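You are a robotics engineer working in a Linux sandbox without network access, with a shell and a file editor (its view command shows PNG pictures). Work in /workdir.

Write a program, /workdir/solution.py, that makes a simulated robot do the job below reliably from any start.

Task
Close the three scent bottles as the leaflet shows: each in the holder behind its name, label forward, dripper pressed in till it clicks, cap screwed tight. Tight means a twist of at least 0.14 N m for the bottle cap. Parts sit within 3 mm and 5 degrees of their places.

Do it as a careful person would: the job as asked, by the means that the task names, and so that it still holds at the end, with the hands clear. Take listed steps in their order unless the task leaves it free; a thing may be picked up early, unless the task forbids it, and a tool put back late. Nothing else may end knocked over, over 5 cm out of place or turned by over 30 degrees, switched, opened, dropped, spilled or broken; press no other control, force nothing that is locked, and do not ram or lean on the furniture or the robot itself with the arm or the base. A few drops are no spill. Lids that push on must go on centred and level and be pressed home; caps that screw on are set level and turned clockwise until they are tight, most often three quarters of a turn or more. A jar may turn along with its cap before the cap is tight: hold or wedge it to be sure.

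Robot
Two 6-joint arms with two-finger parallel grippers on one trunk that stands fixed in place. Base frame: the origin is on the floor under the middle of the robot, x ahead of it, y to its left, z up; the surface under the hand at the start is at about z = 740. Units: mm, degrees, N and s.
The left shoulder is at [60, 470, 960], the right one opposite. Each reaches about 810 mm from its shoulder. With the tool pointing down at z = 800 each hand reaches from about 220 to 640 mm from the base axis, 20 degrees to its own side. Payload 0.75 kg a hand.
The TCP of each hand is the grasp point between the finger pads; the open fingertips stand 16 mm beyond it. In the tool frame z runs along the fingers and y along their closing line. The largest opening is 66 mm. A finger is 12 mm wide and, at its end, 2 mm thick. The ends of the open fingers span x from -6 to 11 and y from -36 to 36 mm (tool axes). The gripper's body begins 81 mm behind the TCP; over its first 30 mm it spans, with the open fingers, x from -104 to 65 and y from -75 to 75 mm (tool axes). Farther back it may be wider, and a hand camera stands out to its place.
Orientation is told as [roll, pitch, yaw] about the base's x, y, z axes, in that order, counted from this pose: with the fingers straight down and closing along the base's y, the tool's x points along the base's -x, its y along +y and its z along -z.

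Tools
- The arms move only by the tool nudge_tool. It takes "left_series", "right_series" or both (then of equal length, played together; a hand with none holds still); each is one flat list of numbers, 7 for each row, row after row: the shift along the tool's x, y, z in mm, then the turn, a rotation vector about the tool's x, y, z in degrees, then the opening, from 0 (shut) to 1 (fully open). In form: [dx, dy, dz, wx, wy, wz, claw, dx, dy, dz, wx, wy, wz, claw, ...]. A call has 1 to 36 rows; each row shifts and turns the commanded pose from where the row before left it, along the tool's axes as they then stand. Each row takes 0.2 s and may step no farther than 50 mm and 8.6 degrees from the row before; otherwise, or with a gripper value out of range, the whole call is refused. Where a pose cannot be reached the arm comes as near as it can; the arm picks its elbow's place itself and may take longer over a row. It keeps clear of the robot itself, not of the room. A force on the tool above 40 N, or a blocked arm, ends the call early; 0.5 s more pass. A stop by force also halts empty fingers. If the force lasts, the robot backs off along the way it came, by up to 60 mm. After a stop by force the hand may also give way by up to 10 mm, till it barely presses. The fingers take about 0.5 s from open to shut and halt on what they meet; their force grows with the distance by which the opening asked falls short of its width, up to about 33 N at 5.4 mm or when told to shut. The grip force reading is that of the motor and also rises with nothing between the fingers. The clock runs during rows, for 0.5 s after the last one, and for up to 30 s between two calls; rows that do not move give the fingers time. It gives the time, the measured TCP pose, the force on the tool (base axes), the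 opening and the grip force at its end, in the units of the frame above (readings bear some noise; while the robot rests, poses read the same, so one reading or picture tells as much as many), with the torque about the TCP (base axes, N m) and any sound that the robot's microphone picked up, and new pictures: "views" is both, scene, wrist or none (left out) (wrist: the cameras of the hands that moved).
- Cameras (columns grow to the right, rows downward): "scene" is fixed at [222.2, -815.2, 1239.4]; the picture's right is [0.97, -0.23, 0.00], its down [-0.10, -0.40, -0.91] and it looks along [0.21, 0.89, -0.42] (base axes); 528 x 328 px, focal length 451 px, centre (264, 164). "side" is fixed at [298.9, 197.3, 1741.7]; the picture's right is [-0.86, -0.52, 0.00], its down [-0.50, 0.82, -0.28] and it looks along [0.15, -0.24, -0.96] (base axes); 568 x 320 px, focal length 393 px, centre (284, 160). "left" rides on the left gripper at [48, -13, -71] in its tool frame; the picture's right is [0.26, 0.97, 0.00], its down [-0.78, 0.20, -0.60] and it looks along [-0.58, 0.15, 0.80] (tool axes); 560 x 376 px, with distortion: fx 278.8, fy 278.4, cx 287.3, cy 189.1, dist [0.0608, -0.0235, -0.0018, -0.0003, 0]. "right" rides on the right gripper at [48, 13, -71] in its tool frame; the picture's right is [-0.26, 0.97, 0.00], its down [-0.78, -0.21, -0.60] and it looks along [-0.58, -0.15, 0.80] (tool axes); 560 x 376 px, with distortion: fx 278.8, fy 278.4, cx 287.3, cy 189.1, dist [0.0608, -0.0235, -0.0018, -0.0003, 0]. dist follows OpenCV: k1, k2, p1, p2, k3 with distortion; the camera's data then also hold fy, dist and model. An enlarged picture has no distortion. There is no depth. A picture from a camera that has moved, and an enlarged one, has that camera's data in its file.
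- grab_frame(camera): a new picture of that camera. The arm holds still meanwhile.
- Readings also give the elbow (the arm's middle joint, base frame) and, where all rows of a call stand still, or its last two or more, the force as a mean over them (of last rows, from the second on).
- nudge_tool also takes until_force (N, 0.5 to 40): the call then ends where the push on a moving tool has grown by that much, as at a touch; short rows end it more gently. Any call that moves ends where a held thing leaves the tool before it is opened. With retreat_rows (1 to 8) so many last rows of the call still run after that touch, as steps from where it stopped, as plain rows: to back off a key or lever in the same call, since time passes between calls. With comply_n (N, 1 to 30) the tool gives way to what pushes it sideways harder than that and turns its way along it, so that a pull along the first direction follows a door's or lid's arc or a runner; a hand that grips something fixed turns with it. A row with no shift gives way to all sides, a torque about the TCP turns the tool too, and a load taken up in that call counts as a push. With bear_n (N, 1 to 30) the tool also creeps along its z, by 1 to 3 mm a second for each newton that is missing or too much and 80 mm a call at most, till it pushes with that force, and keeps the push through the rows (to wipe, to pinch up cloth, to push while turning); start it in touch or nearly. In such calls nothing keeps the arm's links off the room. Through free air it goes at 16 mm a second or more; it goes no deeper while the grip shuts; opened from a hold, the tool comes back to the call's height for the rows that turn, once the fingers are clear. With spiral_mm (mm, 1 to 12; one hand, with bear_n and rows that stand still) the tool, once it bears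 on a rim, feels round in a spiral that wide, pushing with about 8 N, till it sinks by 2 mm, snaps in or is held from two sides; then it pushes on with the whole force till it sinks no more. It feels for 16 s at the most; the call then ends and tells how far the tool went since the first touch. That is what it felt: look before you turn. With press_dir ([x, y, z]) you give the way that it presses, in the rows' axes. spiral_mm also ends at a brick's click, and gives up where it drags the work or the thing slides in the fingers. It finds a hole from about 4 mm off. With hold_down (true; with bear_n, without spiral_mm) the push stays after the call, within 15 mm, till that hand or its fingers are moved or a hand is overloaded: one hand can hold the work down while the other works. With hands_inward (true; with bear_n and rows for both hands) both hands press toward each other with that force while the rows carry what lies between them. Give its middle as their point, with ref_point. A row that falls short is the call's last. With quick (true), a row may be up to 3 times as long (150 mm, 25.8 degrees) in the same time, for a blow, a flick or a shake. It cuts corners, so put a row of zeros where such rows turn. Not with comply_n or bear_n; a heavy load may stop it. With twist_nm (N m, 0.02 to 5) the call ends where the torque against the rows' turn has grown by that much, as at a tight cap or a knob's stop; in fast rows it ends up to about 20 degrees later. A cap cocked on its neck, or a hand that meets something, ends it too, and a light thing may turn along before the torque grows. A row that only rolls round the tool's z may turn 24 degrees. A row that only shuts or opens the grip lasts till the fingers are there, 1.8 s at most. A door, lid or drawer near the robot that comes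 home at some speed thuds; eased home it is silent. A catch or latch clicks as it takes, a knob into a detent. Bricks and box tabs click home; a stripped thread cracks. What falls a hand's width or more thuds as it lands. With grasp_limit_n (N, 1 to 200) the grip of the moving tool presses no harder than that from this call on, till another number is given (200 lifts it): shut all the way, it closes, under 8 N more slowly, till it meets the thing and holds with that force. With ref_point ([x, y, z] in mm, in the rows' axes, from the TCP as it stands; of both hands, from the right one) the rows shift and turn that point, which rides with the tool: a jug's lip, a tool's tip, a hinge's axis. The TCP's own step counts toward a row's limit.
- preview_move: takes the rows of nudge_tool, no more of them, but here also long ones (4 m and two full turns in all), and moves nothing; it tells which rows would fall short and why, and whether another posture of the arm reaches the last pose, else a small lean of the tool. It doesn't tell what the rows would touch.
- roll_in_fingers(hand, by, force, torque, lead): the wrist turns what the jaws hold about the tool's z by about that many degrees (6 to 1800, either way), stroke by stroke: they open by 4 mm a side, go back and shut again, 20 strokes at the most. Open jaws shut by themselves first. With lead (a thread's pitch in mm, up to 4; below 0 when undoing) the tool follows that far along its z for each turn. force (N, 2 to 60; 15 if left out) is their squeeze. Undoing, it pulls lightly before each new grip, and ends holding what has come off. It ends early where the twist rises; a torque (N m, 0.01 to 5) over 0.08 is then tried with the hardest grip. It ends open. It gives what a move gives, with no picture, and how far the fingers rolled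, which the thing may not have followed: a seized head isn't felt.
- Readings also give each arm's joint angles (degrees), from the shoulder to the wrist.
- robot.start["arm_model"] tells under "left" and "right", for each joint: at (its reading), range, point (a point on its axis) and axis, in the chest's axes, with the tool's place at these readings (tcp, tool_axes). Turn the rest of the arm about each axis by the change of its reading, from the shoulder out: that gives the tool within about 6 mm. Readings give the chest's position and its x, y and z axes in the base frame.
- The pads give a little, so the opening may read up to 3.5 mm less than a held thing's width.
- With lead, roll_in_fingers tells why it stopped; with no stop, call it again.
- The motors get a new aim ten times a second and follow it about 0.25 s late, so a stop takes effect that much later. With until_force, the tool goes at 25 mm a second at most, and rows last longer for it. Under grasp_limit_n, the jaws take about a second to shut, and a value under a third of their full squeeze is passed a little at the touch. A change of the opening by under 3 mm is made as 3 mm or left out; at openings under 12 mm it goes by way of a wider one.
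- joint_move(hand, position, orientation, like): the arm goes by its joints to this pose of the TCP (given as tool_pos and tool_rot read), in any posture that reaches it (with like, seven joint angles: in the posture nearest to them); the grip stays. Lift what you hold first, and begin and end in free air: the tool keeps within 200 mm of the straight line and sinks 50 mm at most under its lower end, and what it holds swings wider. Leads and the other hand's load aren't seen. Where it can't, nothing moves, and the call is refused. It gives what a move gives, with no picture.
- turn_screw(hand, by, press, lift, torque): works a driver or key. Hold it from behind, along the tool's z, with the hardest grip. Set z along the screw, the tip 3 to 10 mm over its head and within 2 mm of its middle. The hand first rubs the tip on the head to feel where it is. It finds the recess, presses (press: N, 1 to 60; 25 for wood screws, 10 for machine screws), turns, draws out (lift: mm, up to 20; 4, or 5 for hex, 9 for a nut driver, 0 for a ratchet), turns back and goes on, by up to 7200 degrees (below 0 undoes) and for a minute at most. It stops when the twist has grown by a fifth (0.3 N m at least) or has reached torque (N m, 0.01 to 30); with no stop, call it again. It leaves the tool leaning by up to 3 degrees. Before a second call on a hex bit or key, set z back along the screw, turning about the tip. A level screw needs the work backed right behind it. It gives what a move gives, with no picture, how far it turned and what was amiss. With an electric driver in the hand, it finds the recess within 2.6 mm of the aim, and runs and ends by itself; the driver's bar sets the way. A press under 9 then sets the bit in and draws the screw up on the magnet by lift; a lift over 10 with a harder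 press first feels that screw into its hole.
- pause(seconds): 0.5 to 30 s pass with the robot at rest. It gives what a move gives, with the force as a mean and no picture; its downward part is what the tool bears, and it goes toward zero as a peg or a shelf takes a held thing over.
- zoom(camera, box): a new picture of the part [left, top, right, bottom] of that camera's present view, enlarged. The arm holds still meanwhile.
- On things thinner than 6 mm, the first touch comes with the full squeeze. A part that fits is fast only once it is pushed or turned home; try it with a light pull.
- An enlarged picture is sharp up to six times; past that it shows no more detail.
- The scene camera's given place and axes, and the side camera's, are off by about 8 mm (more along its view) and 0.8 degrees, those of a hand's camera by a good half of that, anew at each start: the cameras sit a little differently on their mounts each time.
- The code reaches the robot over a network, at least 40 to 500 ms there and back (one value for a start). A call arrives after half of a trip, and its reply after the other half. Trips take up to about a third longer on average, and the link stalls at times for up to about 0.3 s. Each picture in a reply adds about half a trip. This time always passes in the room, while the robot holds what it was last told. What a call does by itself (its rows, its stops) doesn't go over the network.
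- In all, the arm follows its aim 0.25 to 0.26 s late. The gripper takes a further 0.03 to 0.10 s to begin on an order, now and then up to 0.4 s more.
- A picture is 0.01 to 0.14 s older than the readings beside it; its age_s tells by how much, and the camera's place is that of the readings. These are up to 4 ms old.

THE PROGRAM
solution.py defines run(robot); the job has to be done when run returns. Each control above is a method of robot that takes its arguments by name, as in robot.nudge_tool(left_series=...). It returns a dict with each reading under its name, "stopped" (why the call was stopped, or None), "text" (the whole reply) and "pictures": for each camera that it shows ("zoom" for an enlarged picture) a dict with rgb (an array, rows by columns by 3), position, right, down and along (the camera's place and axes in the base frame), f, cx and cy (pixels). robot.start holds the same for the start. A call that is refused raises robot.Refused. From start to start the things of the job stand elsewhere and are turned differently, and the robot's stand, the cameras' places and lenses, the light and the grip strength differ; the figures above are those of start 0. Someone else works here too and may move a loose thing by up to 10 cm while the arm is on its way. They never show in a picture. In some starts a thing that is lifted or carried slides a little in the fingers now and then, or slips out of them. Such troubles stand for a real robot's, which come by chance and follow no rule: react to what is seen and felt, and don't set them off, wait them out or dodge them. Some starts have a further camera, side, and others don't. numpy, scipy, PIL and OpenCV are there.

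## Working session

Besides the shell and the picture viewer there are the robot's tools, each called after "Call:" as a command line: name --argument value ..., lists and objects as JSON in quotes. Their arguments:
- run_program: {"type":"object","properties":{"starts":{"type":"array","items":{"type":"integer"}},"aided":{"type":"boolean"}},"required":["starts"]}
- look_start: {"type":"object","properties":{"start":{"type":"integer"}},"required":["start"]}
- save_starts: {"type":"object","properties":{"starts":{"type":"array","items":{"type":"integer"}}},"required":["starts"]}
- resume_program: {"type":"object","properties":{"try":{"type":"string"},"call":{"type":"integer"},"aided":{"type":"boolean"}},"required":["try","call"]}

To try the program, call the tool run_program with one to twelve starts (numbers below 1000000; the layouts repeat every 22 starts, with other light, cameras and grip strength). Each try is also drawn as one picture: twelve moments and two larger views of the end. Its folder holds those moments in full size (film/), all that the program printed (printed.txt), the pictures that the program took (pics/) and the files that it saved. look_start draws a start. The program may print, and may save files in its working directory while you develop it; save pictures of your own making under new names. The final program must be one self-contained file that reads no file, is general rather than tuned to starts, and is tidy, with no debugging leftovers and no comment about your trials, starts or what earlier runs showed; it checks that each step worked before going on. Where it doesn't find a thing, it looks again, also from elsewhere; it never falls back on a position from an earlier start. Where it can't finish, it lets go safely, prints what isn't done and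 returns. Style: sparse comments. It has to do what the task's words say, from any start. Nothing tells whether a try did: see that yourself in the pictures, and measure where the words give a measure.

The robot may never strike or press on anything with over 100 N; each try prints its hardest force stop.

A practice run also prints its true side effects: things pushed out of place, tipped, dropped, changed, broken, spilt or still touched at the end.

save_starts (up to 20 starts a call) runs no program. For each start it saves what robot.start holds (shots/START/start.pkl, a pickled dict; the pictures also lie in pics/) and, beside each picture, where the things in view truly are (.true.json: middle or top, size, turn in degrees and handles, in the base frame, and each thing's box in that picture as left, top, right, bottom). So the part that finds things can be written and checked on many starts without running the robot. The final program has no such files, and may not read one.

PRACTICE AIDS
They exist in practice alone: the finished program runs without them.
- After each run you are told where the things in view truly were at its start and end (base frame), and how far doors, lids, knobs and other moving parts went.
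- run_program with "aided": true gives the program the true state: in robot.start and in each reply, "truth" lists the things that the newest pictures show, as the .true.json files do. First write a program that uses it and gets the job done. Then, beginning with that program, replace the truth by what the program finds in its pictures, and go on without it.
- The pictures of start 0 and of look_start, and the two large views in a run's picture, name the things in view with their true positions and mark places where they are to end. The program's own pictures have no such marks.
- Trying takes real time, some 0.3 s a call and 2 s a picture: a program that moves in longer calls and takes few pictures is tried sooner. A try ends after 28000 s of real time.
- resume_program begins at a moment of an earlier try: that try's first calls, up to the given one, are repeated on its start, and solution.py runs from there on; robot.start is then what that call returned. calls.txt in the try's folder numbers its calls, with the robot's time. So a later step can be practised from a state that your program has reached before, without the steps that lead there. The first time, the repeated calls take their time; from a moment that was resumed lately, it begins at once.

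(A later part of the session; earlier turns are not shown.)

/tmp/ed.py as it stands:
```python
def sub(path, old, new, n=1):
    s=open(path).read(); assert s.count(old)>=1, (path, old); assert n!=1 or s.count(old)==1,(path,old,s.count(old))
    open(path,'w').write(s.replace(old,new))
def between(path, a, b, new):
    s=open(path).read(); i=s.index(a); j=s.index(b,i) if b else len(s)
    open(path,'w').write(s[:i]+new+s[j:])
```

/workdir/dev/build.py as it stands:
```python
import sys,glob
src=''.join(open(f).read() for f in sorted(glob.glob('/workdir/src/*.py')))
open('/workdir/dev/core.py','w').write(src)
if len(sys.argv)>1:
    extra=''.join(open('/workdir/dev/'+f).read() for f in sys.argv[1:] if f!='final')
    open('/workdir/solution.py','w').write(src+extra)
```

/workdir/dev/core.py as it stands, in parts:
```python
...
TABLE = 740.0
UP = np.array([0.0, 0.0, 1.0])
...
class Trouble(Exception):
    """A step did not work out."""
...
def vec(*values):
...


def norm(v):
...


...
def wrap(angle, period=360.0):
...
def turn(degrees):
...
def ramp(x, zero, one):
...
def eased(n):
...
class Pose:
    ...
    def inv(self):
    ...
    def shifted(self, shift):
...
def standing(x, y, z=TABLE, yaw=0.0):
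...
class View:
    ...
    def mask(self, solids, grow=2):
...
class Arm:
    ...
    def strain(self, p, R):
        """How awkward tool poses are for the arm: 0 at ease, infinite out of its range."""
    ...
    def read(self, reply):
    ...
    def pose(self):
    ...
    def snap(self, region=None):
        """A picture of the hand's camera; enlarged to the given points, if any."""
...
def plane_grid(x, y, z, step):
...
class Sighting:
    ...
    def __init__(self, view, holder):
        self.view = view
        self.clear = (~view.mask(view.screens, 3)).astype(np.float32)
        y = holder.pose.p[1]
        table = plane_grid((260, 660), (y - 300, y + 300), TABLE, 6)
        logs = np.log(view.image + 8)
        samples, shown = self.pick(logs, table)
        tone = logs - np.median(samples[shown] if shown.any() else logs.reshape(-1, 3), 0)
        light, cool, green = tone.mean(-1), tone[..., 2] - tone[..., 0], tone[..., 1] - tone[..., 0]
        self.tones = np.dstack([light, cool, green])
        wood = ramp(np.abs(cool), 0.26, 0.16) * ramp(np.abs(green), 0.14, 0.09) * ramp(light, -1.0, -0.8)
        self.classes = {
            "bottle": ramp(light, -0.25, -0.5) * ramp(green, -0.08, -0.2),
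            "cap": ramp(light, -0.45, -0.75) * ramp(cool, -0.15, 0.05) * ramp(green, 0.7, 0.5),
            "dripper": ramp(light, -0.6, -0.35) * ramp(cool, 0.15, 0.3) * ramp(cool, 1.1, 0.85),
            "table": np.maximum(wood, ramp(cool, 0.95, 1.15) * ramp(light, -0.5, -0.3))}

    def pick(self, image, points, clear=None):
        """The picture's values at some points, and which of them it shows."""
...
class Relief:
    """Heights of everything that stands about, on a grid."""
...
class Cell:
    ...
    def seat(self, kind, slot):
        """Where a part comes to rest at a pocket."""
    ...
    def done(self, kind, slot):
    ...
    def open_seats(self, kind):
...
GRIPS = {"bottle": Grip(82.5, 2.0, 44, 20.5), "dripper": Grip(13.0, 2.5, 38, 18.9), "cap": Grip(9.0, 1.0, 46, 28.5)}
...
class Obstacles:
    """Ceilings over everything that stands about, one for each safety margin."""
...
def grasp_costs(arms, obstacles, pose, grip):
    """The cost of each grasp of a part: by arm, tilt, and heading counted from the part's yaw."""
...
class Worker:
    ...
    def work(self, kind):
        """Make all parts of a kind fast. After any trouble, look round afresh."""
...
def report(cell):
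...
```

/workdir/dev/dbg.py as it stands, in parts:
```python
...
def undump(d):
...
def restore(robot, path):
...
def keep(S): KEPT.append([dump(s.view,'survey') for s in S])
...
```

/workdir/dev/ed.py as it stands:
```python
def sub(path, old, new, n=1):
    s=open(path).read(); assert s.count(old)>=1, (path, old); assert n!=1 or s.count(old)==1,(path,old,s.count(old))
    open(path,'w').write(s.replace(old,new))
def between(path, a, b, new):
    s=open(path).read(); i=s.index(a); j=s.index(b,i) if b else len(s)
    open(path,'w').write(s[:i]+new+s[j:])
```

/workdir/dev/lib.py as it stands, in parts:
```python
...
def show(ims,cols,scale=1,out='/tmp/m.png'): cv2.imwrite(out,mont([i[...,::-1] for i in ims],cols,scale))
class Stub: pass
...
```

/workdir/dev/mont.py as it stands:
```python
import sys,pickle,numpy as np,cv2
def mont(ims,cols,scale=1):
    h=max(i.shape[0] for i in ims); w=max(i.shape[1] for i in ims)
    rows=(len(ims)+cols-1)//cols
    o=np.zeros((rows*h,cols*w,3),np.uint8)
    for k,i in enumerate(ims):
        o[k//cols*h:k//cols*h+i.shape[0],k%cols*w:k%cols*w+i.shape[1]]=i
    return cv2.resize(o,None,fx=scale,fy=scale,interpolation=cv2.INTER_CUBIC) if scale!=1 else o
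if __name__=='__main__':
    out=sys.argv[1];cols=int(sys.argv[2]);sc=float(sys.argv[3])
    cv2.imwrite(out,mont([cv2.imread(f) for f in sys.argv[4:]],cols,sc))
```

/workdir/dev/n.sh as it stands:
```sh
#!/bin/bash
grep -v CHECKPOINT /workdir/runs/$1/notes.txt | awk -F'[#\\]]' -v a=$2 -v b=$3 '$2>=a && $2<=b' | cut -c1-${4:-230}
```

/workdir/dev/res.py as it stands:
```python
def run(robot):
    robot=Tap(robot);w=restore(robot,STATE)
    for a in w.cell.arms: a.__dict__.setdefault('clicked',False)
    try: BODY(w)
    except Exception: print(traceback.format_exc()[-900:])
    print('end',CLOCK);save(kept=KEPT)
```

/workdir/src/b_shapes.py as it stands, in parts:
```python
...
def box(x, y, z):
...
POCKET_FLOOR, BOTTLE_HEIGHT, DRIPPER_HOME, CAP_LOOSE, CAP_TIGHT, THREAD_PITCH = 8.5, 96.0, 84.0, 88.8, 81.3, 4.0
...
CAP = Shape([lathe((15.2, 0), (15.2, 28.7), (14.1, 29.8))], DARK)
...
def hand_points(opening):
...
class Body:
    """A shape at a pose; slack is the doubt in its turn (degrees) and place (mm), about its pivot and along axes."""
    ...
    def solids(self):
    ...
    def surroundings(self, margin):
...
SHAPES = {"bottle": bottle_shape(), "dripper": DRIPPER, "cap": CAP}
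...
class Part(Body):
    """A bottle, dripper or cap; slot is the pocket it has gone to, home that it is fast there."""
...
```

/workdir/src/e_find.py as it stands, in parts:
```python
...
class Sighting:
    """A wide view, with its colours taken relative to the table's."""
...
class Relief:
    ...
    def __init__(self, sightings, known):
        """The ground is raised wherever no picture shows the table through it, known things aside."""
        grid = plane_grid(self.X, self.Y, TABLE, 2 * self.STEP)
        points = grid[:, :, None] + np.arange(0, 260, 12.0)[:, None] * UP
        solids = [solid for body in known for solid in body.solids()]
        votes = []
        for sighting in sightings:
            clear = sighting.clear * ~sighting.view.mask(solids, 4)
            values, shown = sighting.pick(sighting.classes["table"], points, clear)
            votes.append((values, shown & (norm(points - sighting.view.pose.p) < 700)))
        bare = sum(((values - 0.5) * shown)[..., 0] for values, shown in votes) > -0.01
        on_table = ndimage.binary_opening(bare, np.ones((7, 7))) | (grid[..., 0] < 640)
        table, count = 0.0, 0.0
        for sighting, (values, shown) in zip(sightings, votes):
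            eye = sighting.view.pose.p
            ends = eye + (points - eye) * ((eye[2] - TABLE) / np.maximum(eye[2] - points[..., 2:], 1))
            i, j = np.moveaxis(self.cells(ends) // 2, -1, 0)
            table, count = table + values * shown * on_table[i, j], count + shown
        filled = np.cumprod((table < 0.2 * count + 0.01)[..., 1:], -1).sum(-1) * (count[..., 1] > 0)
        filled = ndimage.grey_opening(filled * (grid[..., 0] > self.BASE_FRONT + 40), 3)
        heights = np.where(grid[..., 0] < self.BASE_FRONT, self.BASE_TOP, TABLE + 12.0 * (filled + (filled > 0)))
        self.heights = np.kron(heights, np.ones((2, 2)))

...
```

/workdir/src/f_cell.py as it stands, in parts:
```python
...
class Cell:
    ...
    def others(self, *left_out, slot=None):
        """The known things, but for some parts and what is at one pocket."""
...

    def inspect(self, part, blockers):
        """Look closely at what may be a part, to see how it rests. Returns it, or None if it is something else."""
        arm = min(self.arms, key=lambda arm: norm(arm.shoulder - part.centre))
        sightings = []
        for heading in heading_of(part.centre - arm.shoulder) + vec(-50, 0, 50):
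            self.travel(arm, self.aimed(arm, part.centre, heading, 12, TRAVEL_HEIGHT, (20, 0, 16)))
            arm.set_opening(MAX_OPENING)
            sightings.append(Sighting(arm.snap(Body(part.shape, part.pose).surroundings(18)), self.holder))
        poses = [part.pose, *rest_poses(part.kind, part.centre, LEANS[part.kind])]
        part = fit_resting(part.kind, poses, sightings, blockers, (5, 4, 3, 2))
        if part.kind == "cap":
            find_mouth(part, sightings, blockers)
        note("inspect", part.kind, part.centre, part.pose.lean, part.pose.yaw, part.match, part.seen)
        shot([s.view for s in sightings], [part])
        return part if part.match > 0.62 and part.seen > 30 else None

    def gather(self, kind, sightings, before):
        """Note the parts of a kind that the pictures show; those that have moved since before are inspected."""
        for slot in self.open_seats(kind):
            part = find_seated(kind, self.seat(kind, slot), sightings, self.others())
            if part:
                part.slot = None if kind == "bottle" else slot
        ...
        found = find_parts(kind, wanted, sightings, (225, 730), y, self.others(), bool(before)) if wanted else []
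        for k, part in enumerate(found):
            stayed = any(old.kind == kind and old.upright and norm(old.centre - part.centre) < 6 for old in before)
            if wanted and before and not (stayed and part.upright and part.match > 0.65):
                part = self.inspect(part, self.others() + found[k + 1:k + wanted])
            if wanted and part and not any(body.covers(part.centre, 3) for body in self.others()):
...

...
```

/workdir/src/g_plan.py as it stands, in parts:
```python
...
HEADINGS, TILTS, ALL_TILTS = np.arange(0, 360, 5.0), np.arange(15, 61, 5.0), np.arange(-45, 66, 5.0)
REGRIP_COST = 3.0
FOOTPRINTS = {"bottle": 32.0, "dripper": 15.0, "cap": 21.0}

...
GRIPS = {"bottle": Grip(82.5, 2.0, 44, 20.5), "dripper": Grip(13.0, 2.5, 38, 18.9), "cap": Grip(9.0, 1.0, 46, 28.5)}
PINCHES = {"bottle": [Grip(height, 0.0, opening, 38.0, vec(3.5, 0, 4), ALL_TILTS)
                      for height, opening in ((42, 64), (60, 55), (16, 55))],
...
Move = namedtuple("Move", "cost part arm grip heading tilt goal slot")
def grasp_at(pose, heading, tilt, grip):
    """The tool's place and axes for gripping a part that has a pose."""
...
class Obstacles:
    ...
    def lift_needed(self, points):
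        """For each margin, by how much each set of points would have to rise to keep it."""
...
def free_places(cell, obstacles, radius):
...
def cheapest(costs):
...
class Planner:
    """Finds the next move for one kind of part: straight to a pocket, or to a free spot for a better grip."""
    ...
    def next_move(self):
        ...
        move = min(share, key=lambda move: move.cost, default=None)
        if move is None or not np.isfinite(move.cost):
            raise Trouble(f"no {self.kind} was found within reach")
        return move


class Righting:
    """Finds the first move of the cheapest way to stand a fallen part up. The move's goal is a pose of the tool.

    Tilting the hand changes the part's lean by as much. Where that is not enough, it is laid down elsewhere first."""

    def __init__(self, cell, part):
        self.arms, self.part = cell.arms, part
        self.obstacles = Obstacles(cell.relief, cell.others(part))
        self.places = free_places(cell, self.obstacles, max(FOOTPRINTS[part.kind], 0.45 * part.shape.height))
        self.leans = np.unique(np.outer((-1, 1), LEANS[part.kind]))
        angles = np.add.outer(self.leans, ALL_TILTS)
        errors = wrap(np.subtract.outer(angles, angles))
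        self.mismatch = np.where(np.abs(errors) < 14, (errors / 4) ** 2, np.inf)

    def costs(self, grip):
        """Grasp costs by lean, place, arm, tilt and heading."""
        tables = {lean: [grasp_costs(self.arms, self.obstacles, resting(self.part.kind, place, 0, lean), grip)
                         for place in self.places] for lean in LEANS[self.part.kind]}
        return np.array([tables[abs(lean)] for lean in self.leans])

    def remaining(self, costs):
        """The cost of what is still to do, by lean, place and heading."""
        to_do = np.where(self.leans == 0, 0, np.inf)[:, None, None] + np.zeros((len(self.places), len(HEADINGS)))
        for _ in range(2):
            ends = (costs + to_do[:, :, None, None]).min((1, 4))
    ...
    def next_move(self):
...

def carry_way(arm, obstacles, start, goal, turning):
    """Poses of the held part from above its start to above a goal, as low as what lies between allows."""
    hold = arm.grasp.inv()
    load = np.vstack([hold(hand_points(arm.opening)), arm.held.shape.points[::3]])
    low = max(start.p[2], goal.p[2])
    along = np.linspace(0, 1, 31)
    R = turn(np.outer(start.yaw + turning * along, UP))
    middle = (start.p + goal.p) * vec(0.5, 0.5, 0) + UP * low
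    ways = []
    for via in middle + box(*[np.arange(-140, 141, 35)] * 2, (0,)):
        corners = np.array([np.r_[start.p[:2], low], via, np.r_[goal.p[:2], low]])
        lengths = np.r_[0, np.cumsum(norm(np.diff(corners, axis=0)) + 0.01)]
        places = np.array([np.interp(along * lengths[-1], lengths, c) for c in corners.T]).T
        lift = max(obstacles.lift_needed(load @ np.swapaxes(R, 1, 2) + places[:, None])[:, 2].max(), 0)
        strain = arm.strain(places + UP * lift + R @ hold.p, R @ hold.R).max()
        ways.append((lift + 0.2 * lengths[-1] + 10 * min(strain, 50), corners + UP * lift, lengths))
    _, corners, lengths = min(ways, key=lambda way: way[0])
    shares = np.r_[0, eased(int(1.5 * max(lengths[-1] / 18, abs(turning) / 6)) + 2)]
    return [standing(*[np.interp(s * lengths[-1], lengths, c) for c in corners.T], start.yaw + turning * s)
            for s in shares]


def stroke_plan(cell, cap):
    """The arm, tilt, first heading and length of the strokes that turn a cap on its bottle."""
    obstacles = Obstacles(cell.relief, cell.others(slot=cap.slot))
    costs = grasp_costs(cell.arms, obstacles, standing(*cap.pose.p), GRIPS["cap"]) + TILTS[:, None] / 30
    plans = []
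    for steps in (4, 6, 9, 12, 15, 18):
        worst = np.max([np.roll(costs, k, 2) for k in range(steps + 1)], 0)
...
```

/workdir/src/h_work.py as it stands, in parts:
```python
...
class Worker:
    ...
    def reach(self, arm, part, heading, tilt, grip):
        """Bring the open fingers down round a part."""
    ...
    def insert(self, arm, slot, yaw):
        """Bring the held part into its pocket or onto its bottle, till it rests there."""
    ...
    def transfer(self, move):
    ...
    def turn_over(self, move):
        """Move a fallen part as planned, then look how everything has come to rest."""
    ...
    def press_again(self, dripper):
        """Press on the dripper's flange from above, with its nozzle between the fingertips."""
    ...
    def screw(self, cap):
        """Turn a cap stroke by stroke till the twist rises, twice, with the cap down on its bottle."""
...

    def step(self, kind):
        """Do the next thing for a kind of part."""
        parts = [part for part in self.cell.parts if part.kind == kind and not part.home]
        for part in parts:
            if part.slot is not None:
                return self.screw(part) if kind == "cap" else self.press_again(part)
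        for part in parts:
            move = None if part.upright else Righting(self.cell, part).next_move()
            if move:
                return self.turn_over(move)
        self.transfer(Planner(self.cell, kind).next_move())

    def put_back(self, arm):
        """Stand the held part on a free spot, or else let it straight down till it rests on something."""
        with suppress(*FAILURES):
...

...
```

```bash
cd /workdir && cat > dev/later.py <<'E'
exec(open('/workdir/dev/lib.py').read())
import glob
note=lambda *a:None
def states(run): return sorted(glob.glob(run+'/state*.pkl'),key=lambda s:int(s.split('state')[-1][:-4]))
for run in sorted(sum([glob.glob('/workdir/runs/'+a) for a in sys.argv[1:]],[])):
    cell=restore(Stub(),states(run)[1]).cell
    if cell.relief is None: continue
    seats=[cell.seat('bottle',s) for s in range(3)]
    B=[cell.holder]+[Body(SHAPES['bottle'],s) for s in seats]
    out=[]
    for p in cell.parts:
        if p.slot is not None: continue
        later=B+([Body(CAP,s.shifted(UP*CAP_LOOSE)) for s in seats] if p.kind=='cap' else [])
        a=grasp_costs(cell.arms,Obstacles(cell.relief,[cell.holder]),p.pose,GRIPS[p.kind]).min()
        b=grasp_costs(cell.arms,Obstacles(cell.relief,later),p.pose,GRIPS[p.kind]).min()
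        if b>1.5: out.append(f'{p.kind}({p.pose.p[0]:.0f},{p.pose.p[1]-cell.holder.pose.p[1]:.0f}) {a:.1f}->{b:.1f}')
    print(run.split('/')[-1],*out,sep=' | ')
E
python3 dev/later.py '027_*' '029_*'
```

```text
027_start116
027_start117 | cap(617,-108) 0.9->2.0
027_start118 | bottle(640,150) 3.0->3.0
027_start119
027_start120
027_start121
027_start132
027_start133
027_start134
027_start135
027_start136 | bottle(628,112) 1.8->1.9
027_start137
029_start12 | cap(600,-110) 1.7->inf
029_start19 | cap(621,-62) 2.0->11.7
```

```bash
cd /workdir && cat > /tmp/e2.py <<'E'
import sys; sys.path.insert(0,'/workdir/dev')
from ed import *
H='/workdir/src/h_work.py';G='/workdir/src/g_plan.py';F='/workdir/src/f_cell.py';E='/workdir/src/e_find.py';B='/workdir/src/b_shapes.py'
sub(G,'REGRIP_COST = 3.0\n','REGRIP_COST, AWKWARD_COST = 3.0, 8.0\n')
sub(G,'PINCHES = {"bottle"','''NARROW_GRIPS = {kind: GRIPS[kind]._replace(height=height, opening=opening, tilts=np.arange(0, 71, 5.0))
                for kind, height, opening in (("bottle", 85.0, 34), ("dripper", 14.0, 30), ("cap", 21.0, 40))}
PINCHES = {"bottle"''')
sub(G,'''        if move is None or not np.isfinite(move.cost):
            raise Trouble(f"no {self.kind} was found within reach")
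        return move
''','''        if move is None or not np.isfinite(move.cost):
            for part in loose:
                part.doubtful = True
            raise Trouble(f"no {self.kind} was found within reach")
        return move


def clearing_move(cell, part):
    """A move to open ground for a standing part that is hard to get at, or will be once the holder is filled."""
    seats = [cell.seat("bottle", slot) for slot in range(3)]
    filled = [Body(shape, seat.shifted(UP * z)) for seat in seats for shape, z in ((SHAPES["bottle"], 0), (CAP, 90))]
    later, usual = Obstacles(cell.relief, [cell.holder, *filled]), GRIPS[part.kind]
    if grasp_costs(cell.arms, later, part.pose, usual).min() < AWKWARD_COST:
        return None
    now = Obstacles(cell.relief, cell.others(part))
    places = [place for place in free_places(cell, now, FOOTPRINTS[part.kind])
              if grasp_costs(cell.arms, later, standing(*place), usual).min() < REGRIP_COST]
    best = None
    for grip, extra in ((usual, 0), (NARROW_GRIPS[part.kind], 4)):
        start = grasp_costs(cell.arms, now, part.pose, grip) + extra
        for place in places if np.isfinite(start).any() else ():
            end = grasp_costs(cell.arms, now, standing(*place), grip)
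            total = start + end.min(2, keepdims=True) + 0.004 * norm(place - part.pose.p)
            if total.min() < (best.cost if best else np.inf):
                a, t, g = cheapest(total)
                heading, goal = part.pose.yaw + HEADINGS[g], standing(*place, HEADINGS[end[a, t].argmin()] - HEADINGS[g])
                best = Move(total.min(), part, cell.arms[a], grip, heading, grip.tilts[t], goal, None)
    return best
''')
between(G,'def carry_way(','def stroke_plan(','''def carry_way(arm, obstacles, start, goal, turning):
    """Poses of the held part from above its start to above a goal: low, and not far out at the edge of reach."""
    hold = arm.grasp.inv()
    R = turn(np.outer(np.linspace(start.yaw, start.yaw + turning, 31), UP))
    load = np.vstack([hold(hand_points(arm.opening)), arm.held.shape.points[::3]]) @ np.swapaxes(R, 1, 2)
    first, last = (np.r_[pose.p[:2], max(start.p[2], goal.p[2])] for pose in (start, goal))
    grid = (first + last) / 2 + box(*[np.arange(-140, 141, 35)] * 2, (0,))

    def along(corners, shares):
        lengths = np.r_[0, np.cumsum(norm(np.diff(corners, axis=0)) + 0.01)]
        return np.array([np.interp(shares * lengths[-1], lengths, c) for c in corners.T]).T, lengths[-1]

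    best = (np.inf, None, 0)
    for vias in [*grid[:, None], *itertools.permutations(grid.reshape(9, 9, 3)[::2, ::2].reshape(-1, 3), 2)]:
        corners = np.array([first, *vias, last])
        places, length = along(corners, np.linspace(0, 1, len(R)))
        cost = length * (0.2 + 0.6 * ramp(places[:, 0], *FAR_OUT).mean()) + 10 * len(vias)
        if cost < best[0]:
            lift = UP * max(obstacles.lift_needed(load + places[:, None])[:, 2].max(), 0)
            cost += lift[2] + 10 * min(arm.strain(places + lift + R @ hold.p, R @ hold.R).max(), 50)
            best = min(best, (cost, corners + lift, length), key=lambda way: way[0])
    _, corners, length = best
    note("way", corners.round(), best[0])
    shares = np.r_[0, eased(int(1.5 * max(length / 18, abs(turning) / 6)) + 2)]
    return [standing(*place, start.yaw + turning * s) for place, s in zip(along(corners, shares)[0], shares)]


''')
sub(G,'REGRIP_COST, AWKWARD_COST = 3.0, 8.0\n','REGRIP_COST, AWKWARD_COST, FAR_OUT = 3.0, 8.0, (540, 600)\n')
between(H,'    def step(self, kind):','    def put_back(','''    def step(self, kind):
        """Do the next thing for a kind of part. Parts of any kind that lie fallen or shut in are seen to first."""
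        cell = self.cell
        for part in cell.parts:
            if part.kind == kind and part.slot is not None and not part.home:
                return self.screw(part) if kind == "cap" else self.press_again(part)
        for part in cell.parts:
            if part.slot is None:
                move = clearing_move(cell, part) if part.upright else Righting(cell, part).next_move()
                if move:
                    return self.transfer(move) if part.upright else self.turn_over(move)
        self.transfer(Planner(cell, kind).next_move())

''')
sub(F,'''    def inspect(self, part, blockers):
        """Look closely at what may be a part, to see how it rests. Returns it, or None if it is something else."""
''','''    def inspect(self, part, blockers, overview):
        """Look closely at what may be a part, to see how it rests. Returns it, or None if it is something else.

        Wide pictures of its surroundings are added to the overview."""
''')
sub(F,'''            sightings.append(Sighting(arm.snap(Body(part.shape, part.pose).surroundings(18)), self.holder))
''','''            overview.append(Sighting(arm.snap(), self.holder))
            sightings.append(Sighting(arm.snap(part.surroundings(18)), self.holder))
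''')
sub(F,'''        for k, part in enumerate(found):
            stayed = any(old.kind == kind and old.upright and norm(old.centre - part.centre) < 6 for old in before)
''','''        settled = [old for old in before if old.kind == kind and old.upright and not old.doubtful]
        for k, part in enumerate(found):
            stayed = any(norm(old.centre - part.centre) < 6 for old in settled)
''')
sub(F,'self.others() + found[k + 1:k + wanted])','self.others() + found[k + 1:k + wanted], sightings)')
sub(E,'table < 0.2 * count + 0.01','table < np.minimum(0.2 * count, 1.6) + 0.01')
E
python3 /tmp/e2.py && python3 dev/build.py && cat > dev/clr1.py <<'E'
exec(open('/workdir/dev/lib.py').read())
note=lambda *a:print('   ',*a)
def tell(m): return None if m is None else (round(float(m.cost),1),m.arm.side,m.grip[:4],wrap(m.heading),m.tilt,m.goal.p,m.goal.yaw)
for f in ('029_start12/state163','029_start12/state1303','029_start19/state'+sys.argv[1]):
    cell=restore(Stub(),f'/workdir/runs/{f}.pkl').cell
    for p in cell.parts:
        if p.slot is None:
            t=time.time();m=clearing_move(cell,p)
            if m: 
                print(f,p.kind,p.pose.p,tell(m),time.time()-t)
                arm=m.arm;pp,R=grasp_at(p.pose,m.heading,m.tilt,m.grip);arm.held=p;arm.grasp=Pose(R,pp).inv()@p.pose;arm.opening=m.grip.width
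                hold=arm.grasp.inv();first,last=(wrap((q@hold).yaw+45*arm.sign) for q in (p.pose,m.goal));t=time.time()
                carry_way(arm,Obstacles(cell.relief,cell.others(p)),p.pose.shifted(UP*20),m.goal.shifted(UP*16),last-first);print(time.time()-t)
E
ls runs/029_start19 | grep state | sed 's/state//' | sort -n | head -3; python3 dev/clr1.py $(ls runs/029_start19 | grep state | sed 's/state//;s/.pkl//' | sort -n | sed -n 2p)
```

```text
84.pkl
166.pkl
198.pkl
029_start12/state163 cap [ 600.28 -145.17  741.69] (2.5, 'right', (9.0, 1.0, 46, 28.5), np.float64(-15.0), np.float64(30.0), array([ 590. , -244.8,  740. ]), -15.000000000000002) 4.840383768081665
    way [[ 600. -145.  785.]
 [ 560. -195.  785.]
 [ 590. -245.  785.]] 108.86230418986466
0.0723276138305664
029_start12/state1303 cap [ 600.25 -145.35  741.67] (10.0, 'right', (21.0, 1.0, 40, 28.5), np.float64(80.0), np.float64(35.0), array([ 625. , -174.8,  740. ]), -25.0) 5.855248212814331
    way [[ 600. -145.  784.]
 [ 613. -160.  784.]
 [ 625. -175.  784.]] 66.46545550147077
0.0632021427154541
029_start19/state166 cap [620.65 -93.12 741.31] (2.8, 'right', (9.0, 1.0, 46, 28.5), np.float64(40.0), np.float64(30.0), array([ 625.  , -171.35,  740.  ]), 9.999999999999998) 3.6099977493286133
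    way [[ 621.  -93.  761.]
 [ 623. -132.  761.]
 [ 625. -171.  761.]] 83.71917024542611
0.0689096450805664
```

```bash
cd /workdir && cat > /tmp/e3.py <<'E'
import sys; sys.path.insert(0,'/workdir/dev')
from ed import *
G='/workdir/src/g_plan.py'
sub(G,'''    seats = [cell.seat("bottle", slot) for slot in range(3)]
    filled''','''    seats = [cell.seat("bottle", slot) for slot in range(3) if part.kind != "bottle" or cell.done("bottle", slot)]
    filled''')
E
python3 /tmp/e3.py; python3 dev/build.py; grep -E "MOVE bottle" runs/029_start19/notes.txt | cut -c1-200; ls runs/029_start19 | grep state | sed 's/state//;s/.pkl//' | sort -n | head -8 | tr '\n' ' '
cat > dev/way1.py <<'E'
exec(open('/workdir/dev/lib.py').read())
import glob
note=lambda *a:a[0]=='way' and print('    ',a[1].astype(int).tolist(),round(a[2]))
def states(run): return sorted(glob.glob(run+'/state*.pkl'),key=lambda s:int(s.split('state')[-1][:-4]))
for run in sorted(sum([glob.glob('/workdir/runs/'+a) for a in sys.argv[1:]],[])):
  for f in states(run)[1:]:
    cell=restore(Stub(),f).cell
    if cell.relief is None or not cell.open_seats('bottle'): continue
    try: m=Planner(cell,'bottle').next_move()
    except Trouble: continue
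    p=m.part
    if p.pose.p[0]<560: continue
    print(f[-24:],p.pose.p,m.arm.side,m.slot)
    arm=m.arm;pp,R=grasp_at(p.pose,m.heading,m.tilt,m.grip);arm.held=p;arm.grasp=Pose(R,pp).inv()@p.pose;arm.opening=m.grip.width
    hold=arm.grasp.inv();first,last=(wrap((q@hold).yaw+45*arm.sign) for q in (p.pose,m.goal));t=time.time()
    carry_way(arm,Obstacles(cell.relief,cell.others(p)),p.pose.shifted(UP*20),m.goal.shifted(UP*(16 if m.slot is None else 37.5)),last-first)
E
python3 dev/way1.py '029_*' '027_*'
```

```text
[140s #109] MOVE bottle [632.36 112.71 742.22] yaw 20.08 lean [0. 0.] 2.01 left -19.92 40.0 [536.12 -31.35 748.5 ] yaw -0.42 lean [0. 0.] 1
[209s #166] MOVE bottle [530.91 172.   740.23] yaw -144.67 lean [0. 0.] 3.65 left -94.67 25.0 [450.   143.65 740.  ] yaw -50.00 lean [0. 0.] None
[257s #198] MOVE bottle [450.35 143.4  738.89] yaw -51.53 lean [0. 0.] 0.21 left -91.53 30.0 [536.65  40.65 748.5 ] yaw -0.42 lean [0. 0.] 0
[333s #260] MOVE bottle [381.76  87.18 739.32] yaw -130.32 lean [0. 0.] 3.71 left -100.32 25.0 [310.    38.65 740.  ] yaw -50.00 lean [0. 0.] None
[380s #297] MOVE bottle [311.05  37.42 736.84] yaw -49.13 lean [0. 0.] 0.0 right 5.87 25.0 [ 535.59 -103.35  748.5 ] yaw -0.42 lean [0. 0.] 2
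84 166 198 260 297 354 404 460 27_start116/state217.pkl [625.13 156.35 742.2 ] left 1
     [[625, 156, 786], [442, 135, 786], [442, -5, 786], [539, -27, 786]] 177
27_start117/state248.pkl [632.6  112.82 742.29] left None
     [[633, 113, 762], [489, 162, 762], [345, 1, 762]] 129
27_start118/state222.pkl [639.75  21.16 742.27] left None
     [[640, 21, 762], [457, 51, 762], [415, -59, 762]] 131
27_start119/state271.pkl [608.8  166.45 741.67] left None
     [[609, 166, 762], [459, 123, 762], [380, 9, 762]] 97
27_start121/state237.pkl [588.28 143.67 741.44] left 1
     [[588, 144, 786], [493, 124, 786], [423, -16, 786], [538, -35, 786]] 122
27_start132/state231.pkl [631.9   66.42 742.55] left None
     [[632, 66, 784], [541, 121, 784], [380, 36, 784]] 143
27_start133/state240.pkl [619.43  33.36 742.23] left None
     [[619, 33, 762], [447, 21, 762], [415, -62, 762]] 106
27_start134/state224.pkl [611.74 182.68 741.58] left 1
     [[612, 183, 786], [506, 147, 786], [436, 7, 786], [540, -29, 786]] 130
27_start135/state161.pkl [604.31 174.53 741.32] left 1
     [[604, 175, 842], [433, 37, 842], [542, -30, 842]] 191
27_start136/state253.pkl [628.49  32.23 741.83] left None
     [[628, 32, 784], [487, 99, 784], [415, 26, 784]] 136
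029_start12/state256.pkl [601.18 201.89 741.28] left None
     [[601, 202, 761], [473, 154, 761], [415, 35, 761]] 86
```

```bash
cd /workdir && sed -i 's/cost += lift\[2\] + 10/cost += 2 * lift[2] + 10/' src/g_plan.py && python3 dev/build.py && python3 dev/way1.py '027_start135' && cat > dev/r1.py <<'E'
STATE='/workdir/runs/029_start12/state1303.pkl'
def BODY(w):
    cell=w.cell
    ghost=Part('cap',standing(682,-281));views=[]
    cell.inspect(ghost,cell.others(),views);keep(views)
    w.work('cap')
    report(w.cell)
E
python3 dev/build.py dbg.py res.py r1.py; grep -n "" runs/029_start12/calls.txt | sed -n '1300,1310p'
```

```text
27_start135/state161.pkl [604.31 174.53 741.32] left 1
     [[604, 175, 842], [433, 37, 842], [542, -30, 842]] 247
1300:1300 1859.0 s nudge_tool
1301:1301 1860.2 s nudge_tool
1302:1302 1861.5 s pause
1303:1303 1861.8 s zoom
1304:1304 1865.4 s pause
1305:1305 1866.7 s pause
1306:1306 1868.7 s nudge_tool
1307:1307 1869.7 s joint_move
1308:1308 1873.1 s nudge_tool
1309:1309 1874.4 s nudge_tool
1310:1310 1875.7 s pause
```

Call:
resume_program --try "029_start12" --call 1303 --aided true

```text
start 12: the program ran to its end; ended at 2315 s after 299 calls; force stops 4, the hardest at 40 N; side effects: none; picture: runs/030_start12/film.png
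truly, at the start (base frame, mm): spearmint scent bottle middle [421.0, 64.0, 788.0], turned -174.0 degrees; eucalyptus scent bottle middle [597.0, 207.0, 788.0], turned 153.0 degrees; rosemary scent bottle middle [406.0, 182.0, 788.0], turned 78.0 degrees; dripper middle [455.0, -75.0, 752.0], turned 80.0 degrees; bottle cap middle [599.0, -140.0, 755.0], turned 68.0 degrees; dripper middle [341.0, -97.0, 752.0], turned 160.0 degrees; bottle cap middle [535.0, -197.0, 755.0], turned -107.0 degrees; dripper middle [423.0, -222.0, 752.0], turned -28.0 degrees; bottle cap middle [645.0, -210.0, 755.0], turned 100.0 degrees; notched rail middle [423.0, 355.0, 750.0], turned -90.0 degrees; notched rail middle [475.0, 355.0, 750.0], turned -90.0 degrees; foot cup middle [448.0, -410.0, 752.0], turned -86.0 degrees; square tube middle [618.0, -330.0, 790.0], turned -87.0 degrees; pattern screen middle [543.0, -395.0, 750.0], turned -96.0 degrees
truly, at the end (base frame, mm): spearmint scent bottle middle [538.0, 42.0, 796.0], turned -91.0 degrees; eucalyptus scent bottle middle [538.0, -30.0, 796.0], turned -91.0 degrees; rosemary scent bottle middle [538.0, -102.0, 796.0], turned -91.0 degrees; dripper middle [538.0, -30.0, 844.0], turned 144.0 degrees; bottle cap middle [538.0, 42.0, 844.0], turned 53.0 degrees; bottle cap middle [538.0, -102.0, 844.0], turned -163.0 degrees; dripper middle [538.0, -102.0, 844.0], turned 28.0 degrees; bottle cap middle [538.0, -30.0, 845.0], turned 161.0 degrees; scent bottle leaflet middle [798.0, -9.0, 873.0], turned -87.0 degrees; foot cup middle [448.0, -410.0, 752.0], turned -86.0 degrees; pattern screen middle [543.0, -395.0, 750.0], turned -96.0 degrees; notched rail middle [475.0, 355.0, 750.0], turned -90.0 degrees; guide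 lid middle [448.0, -640.0, 748.0], turned -95.0 degrees; square tube middle [618.0, -330.0, 790.0], turned -87.0 degrees; notched rail middle [423.0, 355.0, 750.0], turned -90.0 degrees
All three bottles are in the holder and closed.
end [2314.2, 1602]
```

```bash
cd /workdir && dev/n.sh 030_start12 1303 1420 260 | head -40; cat > dev/rel2.py <<'E'
exec(open('/workdir/dev/lib.py').read())
note=lambda *a:None
cell=restore(Stub(),'/workdir/runs/029_start12/state1354.pkl').cell
K=pickle.load(open('/workdir/runs/029_start12/log.pkl','rb'))['kept'];print([len(k) for k in K])
S=[Sighting(undump(d),cell.holder) for d in K[3]]
X=[Sighting(undump(d),cell.holder) for d in pickle.load(open('/workdir/runs/030_start12/log.pkl','rb'))['kept'][0]]
ims=[]
for s in (S,S+X):
    cell.relief=Relief(s,cell.others());ob=Obstacles(cell.relief,cell.others())
    h=np.clip((ob.ceilings[...,0]-TABLE)*1.6,0,255).astype(np.uint8)[::-1,::-1][:,60:340]
    ims.append(cv2.applyColorMap(cv2.resize(h,None,fx=2,fy=2,interpolation=0),cv2.COLORMAP_TURBO)[...,::-1])
    print([round(float(grasp_costs(cell.arms,ob,standing(682,-281),g).min()),1) for g in (GRIPS['cap'],NARROW_GRIPS['cap'])])
show(ims+[x.view.rgb for x in X],2)
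E
python3 dev/rel2.py
```

```text
[1888s #1321] mouth [0.52, np.float32(1.0108253)]
[1888s #1321] inspect cap [ 686.33 -276.75  749.45] 90.0 179.3 0.23 250
[1888s #1321] MOVE cap [ 600.25 -145.35  741.67] yaw 0.00 lean [0. 0.] 9.96 right 80.0 35.0 [ 625.  -174.8  740. ] yaw -25.00 lean [0. 0.] None
[1902s #1325] look cap [ 600.32 -145.45  741.83] yaw 0.00 lean [0. 0.] moved [ 0.07 -0.1   0.16] 0.87 140
[1906s #1328] look cap [ 600.33 -145.49  742.19] yaw 0.00 lean [0. 0.] moved [ 0.01 -0.04  0.36] 0.88 127
[1916s #1337] settled 9 [-0.28  0.85 -0.63] [ 0.14  0.   -0.22]
[1917s #1339] look cap [ 600.29 -145.53  742.21] yaw 0.00 lean [0. 0.] moved [-0.05 -0.04  0.02] 0.91 117
[1919s #1341] settled 2 [ 0.25 -0.07  0.19] [ 0.22 -0.08  0.22]
[1920s #1343] look cap [ 600.41 -145.73  741.94] yaw 0.00 lean [0. 0.] moved [ 0.12 -0.21 -0.27] 0.89 123
[1924s #1346] grip cap [ 600.03 -145.02  743.4 ] yaw 0.09 lean [-0.02  0.42] slid [0.42 0.49 1.26] 0.92 102 28.9 33.3
[1929s #1349] grip cap [ 600.28 -146.07  763.74] yaw 0.16 lean [0.03 1.22] slid [-0.12 -0.35  0.16] 1.0 101 28.9 33.1
[1929s #1349] way [[ 600. -146.  784.]
[1937s #1353] grip cap [ 624.09 -173.45  755.35] yaw -24.79 lean [-0.01 -0.05] slid [-0.04 -0.1   0.11] 0.97 99 28.9 33.2
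[1957s #1373] lower 0.9,-1.4,15.3/4 1.1,-0.5,11.5/4 0.8,1.7,7.4/4 1.0,0.8,3.8/4 0.1,-0.4,2.6/4 -0.9,-1.2,2.6/5 -0.7,-0.4,2.8/1 -1.0,-0.1,3.0/1 -2.3,-0.4,3.2/0 -1.7,-0.4,2.7/-1 -1.0,-0.4,3.1/-3 -0.1,-0.2,3.1/-2 0.1,-0.3,3.1/-1 0.2,-0.3,3.0/3 0.1,0.0,2.8/8 0.0,-
[1961s #1377] look cap [ 625.2  -174.77  742.69] yaw -25.00 lean [0. 0.] moved [-0.31 -0.71  0.13] 0.98 123
[1961s #1377] MOVE cap [ 625.2  -174.77  742.69] yaw -25.00 lean [0. 0.] 3.32 right 55.0 40.0 [540.07  37.66 837.3 ] yaw -15.00 lean [0. 0.] 0
[1970s #1382] look cap [ 624.93 -174.76  742.74] yaw -25.00 lean [0. 0.] moved [-0.27  0.01  0.06] 0.86 115
[1975s #1385] look cap [ 624.9  -175.07  742.49] yaw -25.00 lean [0. 0.] moved [-0.02 -0.32 -0.25] 0.93 118
[1982s #1392] settled 7 [ 0.16 -0.18  0.13] [0.18 0.14 0.06]
[1985s #1395] grip cap [ 625.69 -173.52  743.77] yaw -24.90 lean [-0.64 -0.75] slid [1.02 1.28 0.88] 0.92 76 28.5 32.9
[1991s #1398] grip cap [ 625.38 -174.15  763.99] yaw -24.96 lean [-0.2   0.15] slid [-0.26 -0.49  0.14] 1.0 75 28.5 33.6
[1991s #1398] way [[ 625. -174.  874.]
[2003s #1402] grip cap [539.75  37.2  863.89] yaw -15.07 lean [-0.09 -0.17] slid [ 0.04  0.13 -0.02] 0.96 73 28.5 32.5
[2003s #1402]   under it [539.9   37.03 748.5 ] [-0.17 -0.63  0.  ] 0.89 36
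[2008s #1406] lower 0.2,-0.2,26.6/4 0.7,-0.7,25.5/4 0.1,-0.3,21.8/4 -0.3,-0.4,20.3/5 -0.4,-0.3,17.9/5
[2009s #1408] grip cap [540.49  37.4  854.76] yaw -14.77 lean [-0.4  -0.72] slid [ 0.11  0.29 -0.07] 0.82 73 28.5 32.8
[2009s #1408]   under it [539.9   37.44 748.5 ] [0.  0.4 0. ] 0.95 46
[8, 14, 14, 14, 14, 14, 14, 14, 14, 14]
[inf, inf]
[inf, inf]
```

View /tmp/m.png

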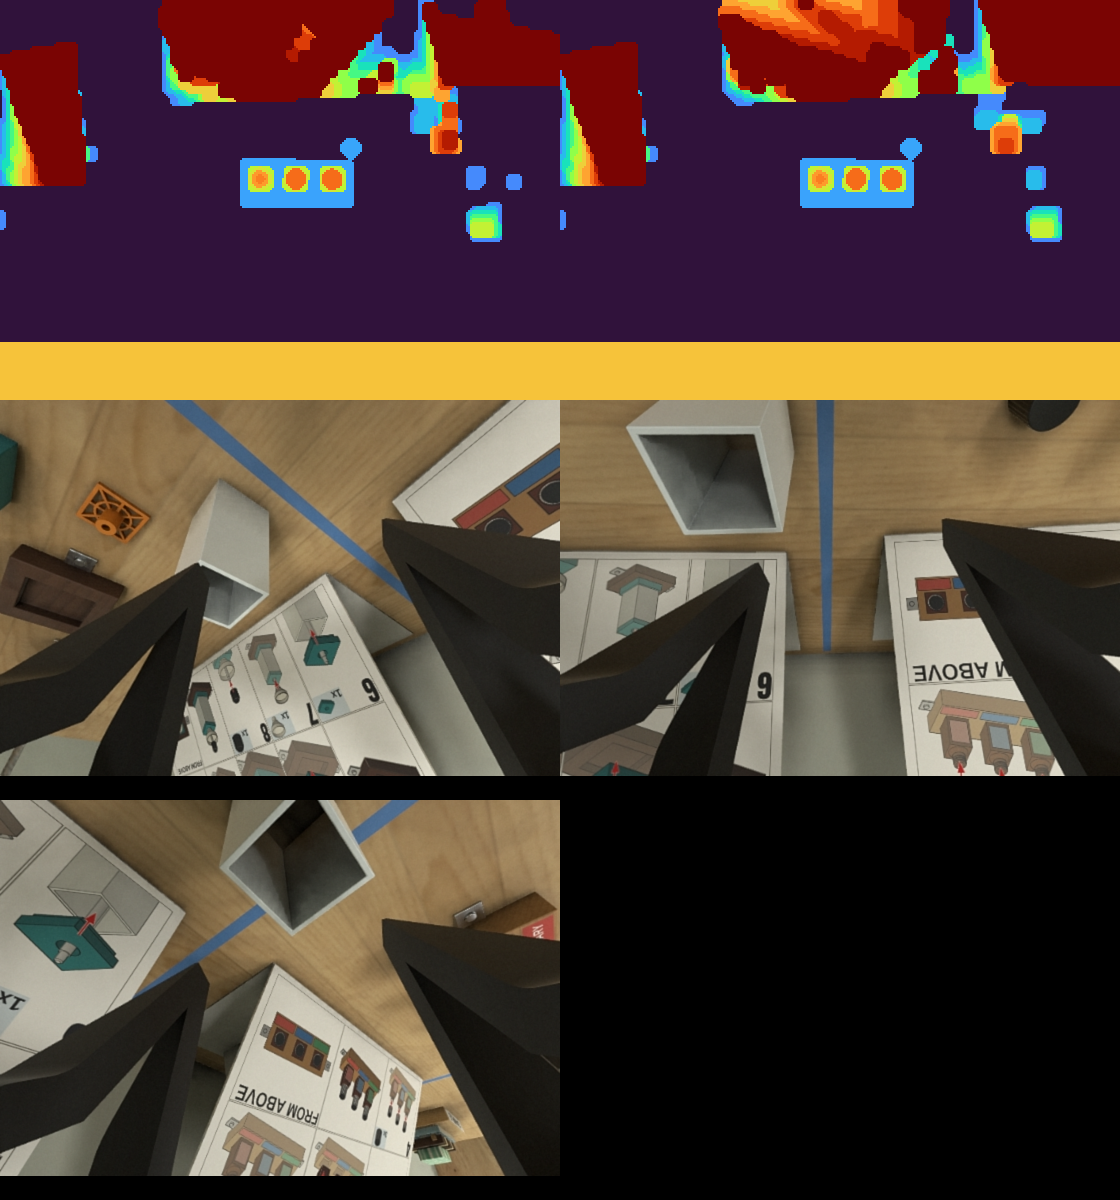

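```bash
cd /workdir && cat > dev/rel3.py <<'E'
exec(open('/workdir/dev/lib.py').read())
note=lambda *a:None
cell=restore(Stub(),'/workdir/runs/029_start12/state1354.pkl').cell
K=pickle.load(open('/workdir/runs/029_start12/log.pkl','rb'))['kept']
S=[Sighting(undump(d),cell.holder) for d in K[3]]
X=[Sighting(undump(d),cell.holder) for d in pickle.load(open('/workdir/runs/030_start12/log.pkl','rb'))['kept'][0]]
ims=[]
grid=plane_grid(Relief.X,Relief.Y,TABLE,8);solids=[s for b in cell.others() for s in b.solids()]
for s in (S,S+X):
    tot=0
    for g in s:
        v,sh=g.pick(g.classes['table'],grid,g.clear*~g.view.mask(solids,4));tot=tot+(v-.5)*(sh&(norm(grid-g.view.pose.p)<700))
    bare=tot>-0.01;on=ndimage.binary_opening(bare,np.ones((7,7)))
    im=np.dstack([bare*255,on*255,(grid[...,0]<640)*120]).astype(np.uint8)[::-1,::-1][:,30:170]
    ims.append(cv2.resize(im,None,fx=4,fy=4,interpolation=0))
for x in X[:2]: ims.append(np.dstack([(x.classes['table']*255).astype(np.uint8)]*3))
show(ims,2)
for x in X:
    for y in (-270,-280,-290,-300): print(x.pick(x.tones,vec(680,y,740)[None])[0],end=' ')
    print()
E
python3 dev/rel3.py
```

```text
[[ 0.12 -0.01  0.  ]] [[0.17 0.06 0.03]] [[-0.    1.13  0.52]] [[0.15 0.   0.01]] 
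[[-0.01  0.    0.01]] [[0.02 0.36 0.12]] [[-0.18  1.11  0.51]] [[-0.06 -0.    0.  ]] 
[[0.23 0.49 0.21]] [[0.15 0.48 0.21]] [[0.13 0.48 0.21]] [[-0.01  0.47  0.2 ]] 
```

View /tmp/m.png

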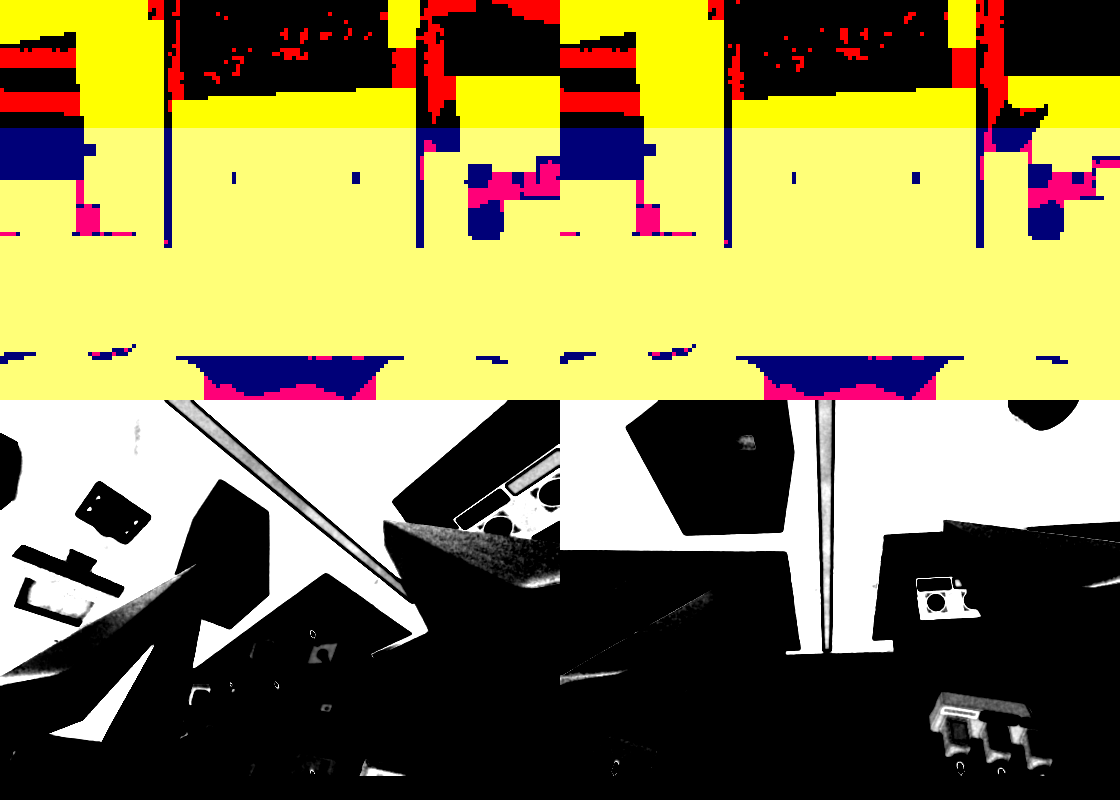

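```bash
cd /workdir && cp dev/core.py /tmp/core_old.py && cat > /tmp/e4.py <<'E'
import sys; sys.path.insert(0,'/workdir/dev')
from ed import *
E='/workdir/src/e_find.py'
sub(E,'''        self.classes = {
''','''        tape = ramp(cool, 0.9, 1.05) * ramp(light, -0.5, -0.3)
        self.classes = {
''')
sub(E,'''            "table": np.maximum(wood, ramp(cool, 0.95, 1.15) * ramp(light, -0.5, -0.3))}''','''            "table": ndimage.grey_closing(np.maximum(wood, tape), 5)}''')
E
python3 /tmp/e4.py; python3 dev/build.py; python3 dev/rel2.py; cp /tmp/m.png /tmp/m0.png; cat > dev/rel4.py <<'E'
exec(open('/workdir/dev/lib.py').read())
import glob
note=lambda *a:None
def states(run): return sorted(glob.glob(run+'/state*.pkl'),key=lambda s:int(s.split('state')[-1][:-4]))
def draw(r):
    h=np.clip((r.heights-TABLE)*1.6,0,255).astype(np.uint8)[::-1,::-1][20:170,50:350]
    return cv2.applyColorMap(h,cv2.COLORMAP_TURBO)[...,::-1]
ims=[]
for run in sorted(sum([glob.glob('/workdir/runs/'+a) for a in sys.argv[1:]],[])):
    cell=restore(Stub(),states(run)[1]).cell
    K=pickle.load(open(run+'/log.pkl','rb'))['kept']
    if cell.relief is None: continue
    S=[Sighting(undump(d),cell.holder) for d in K[0]]
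    known=cell.others()
    first=[l for l in open(run+'/notes.txt') if '] MOVE' in l][0];p=np.array(re.search(r'MOVE \w+ \[(.*?)\]',first)[1].split(),float)
    known=known+[Body(SHAPES['bottle'],standing(*p,float(first.split('yaw')[1].split()[0])))]
    ims+=[draw(cell.relief),draw(Relief(S,known))]
show(ims,4)
E
python3 dev/rel4.py '027_*' '029_*'
```

```text
[8, 14, 14, 14, 14, 14, 14, 14, 14, 14]
[inf, inf]
[10.8, 7.6]
```

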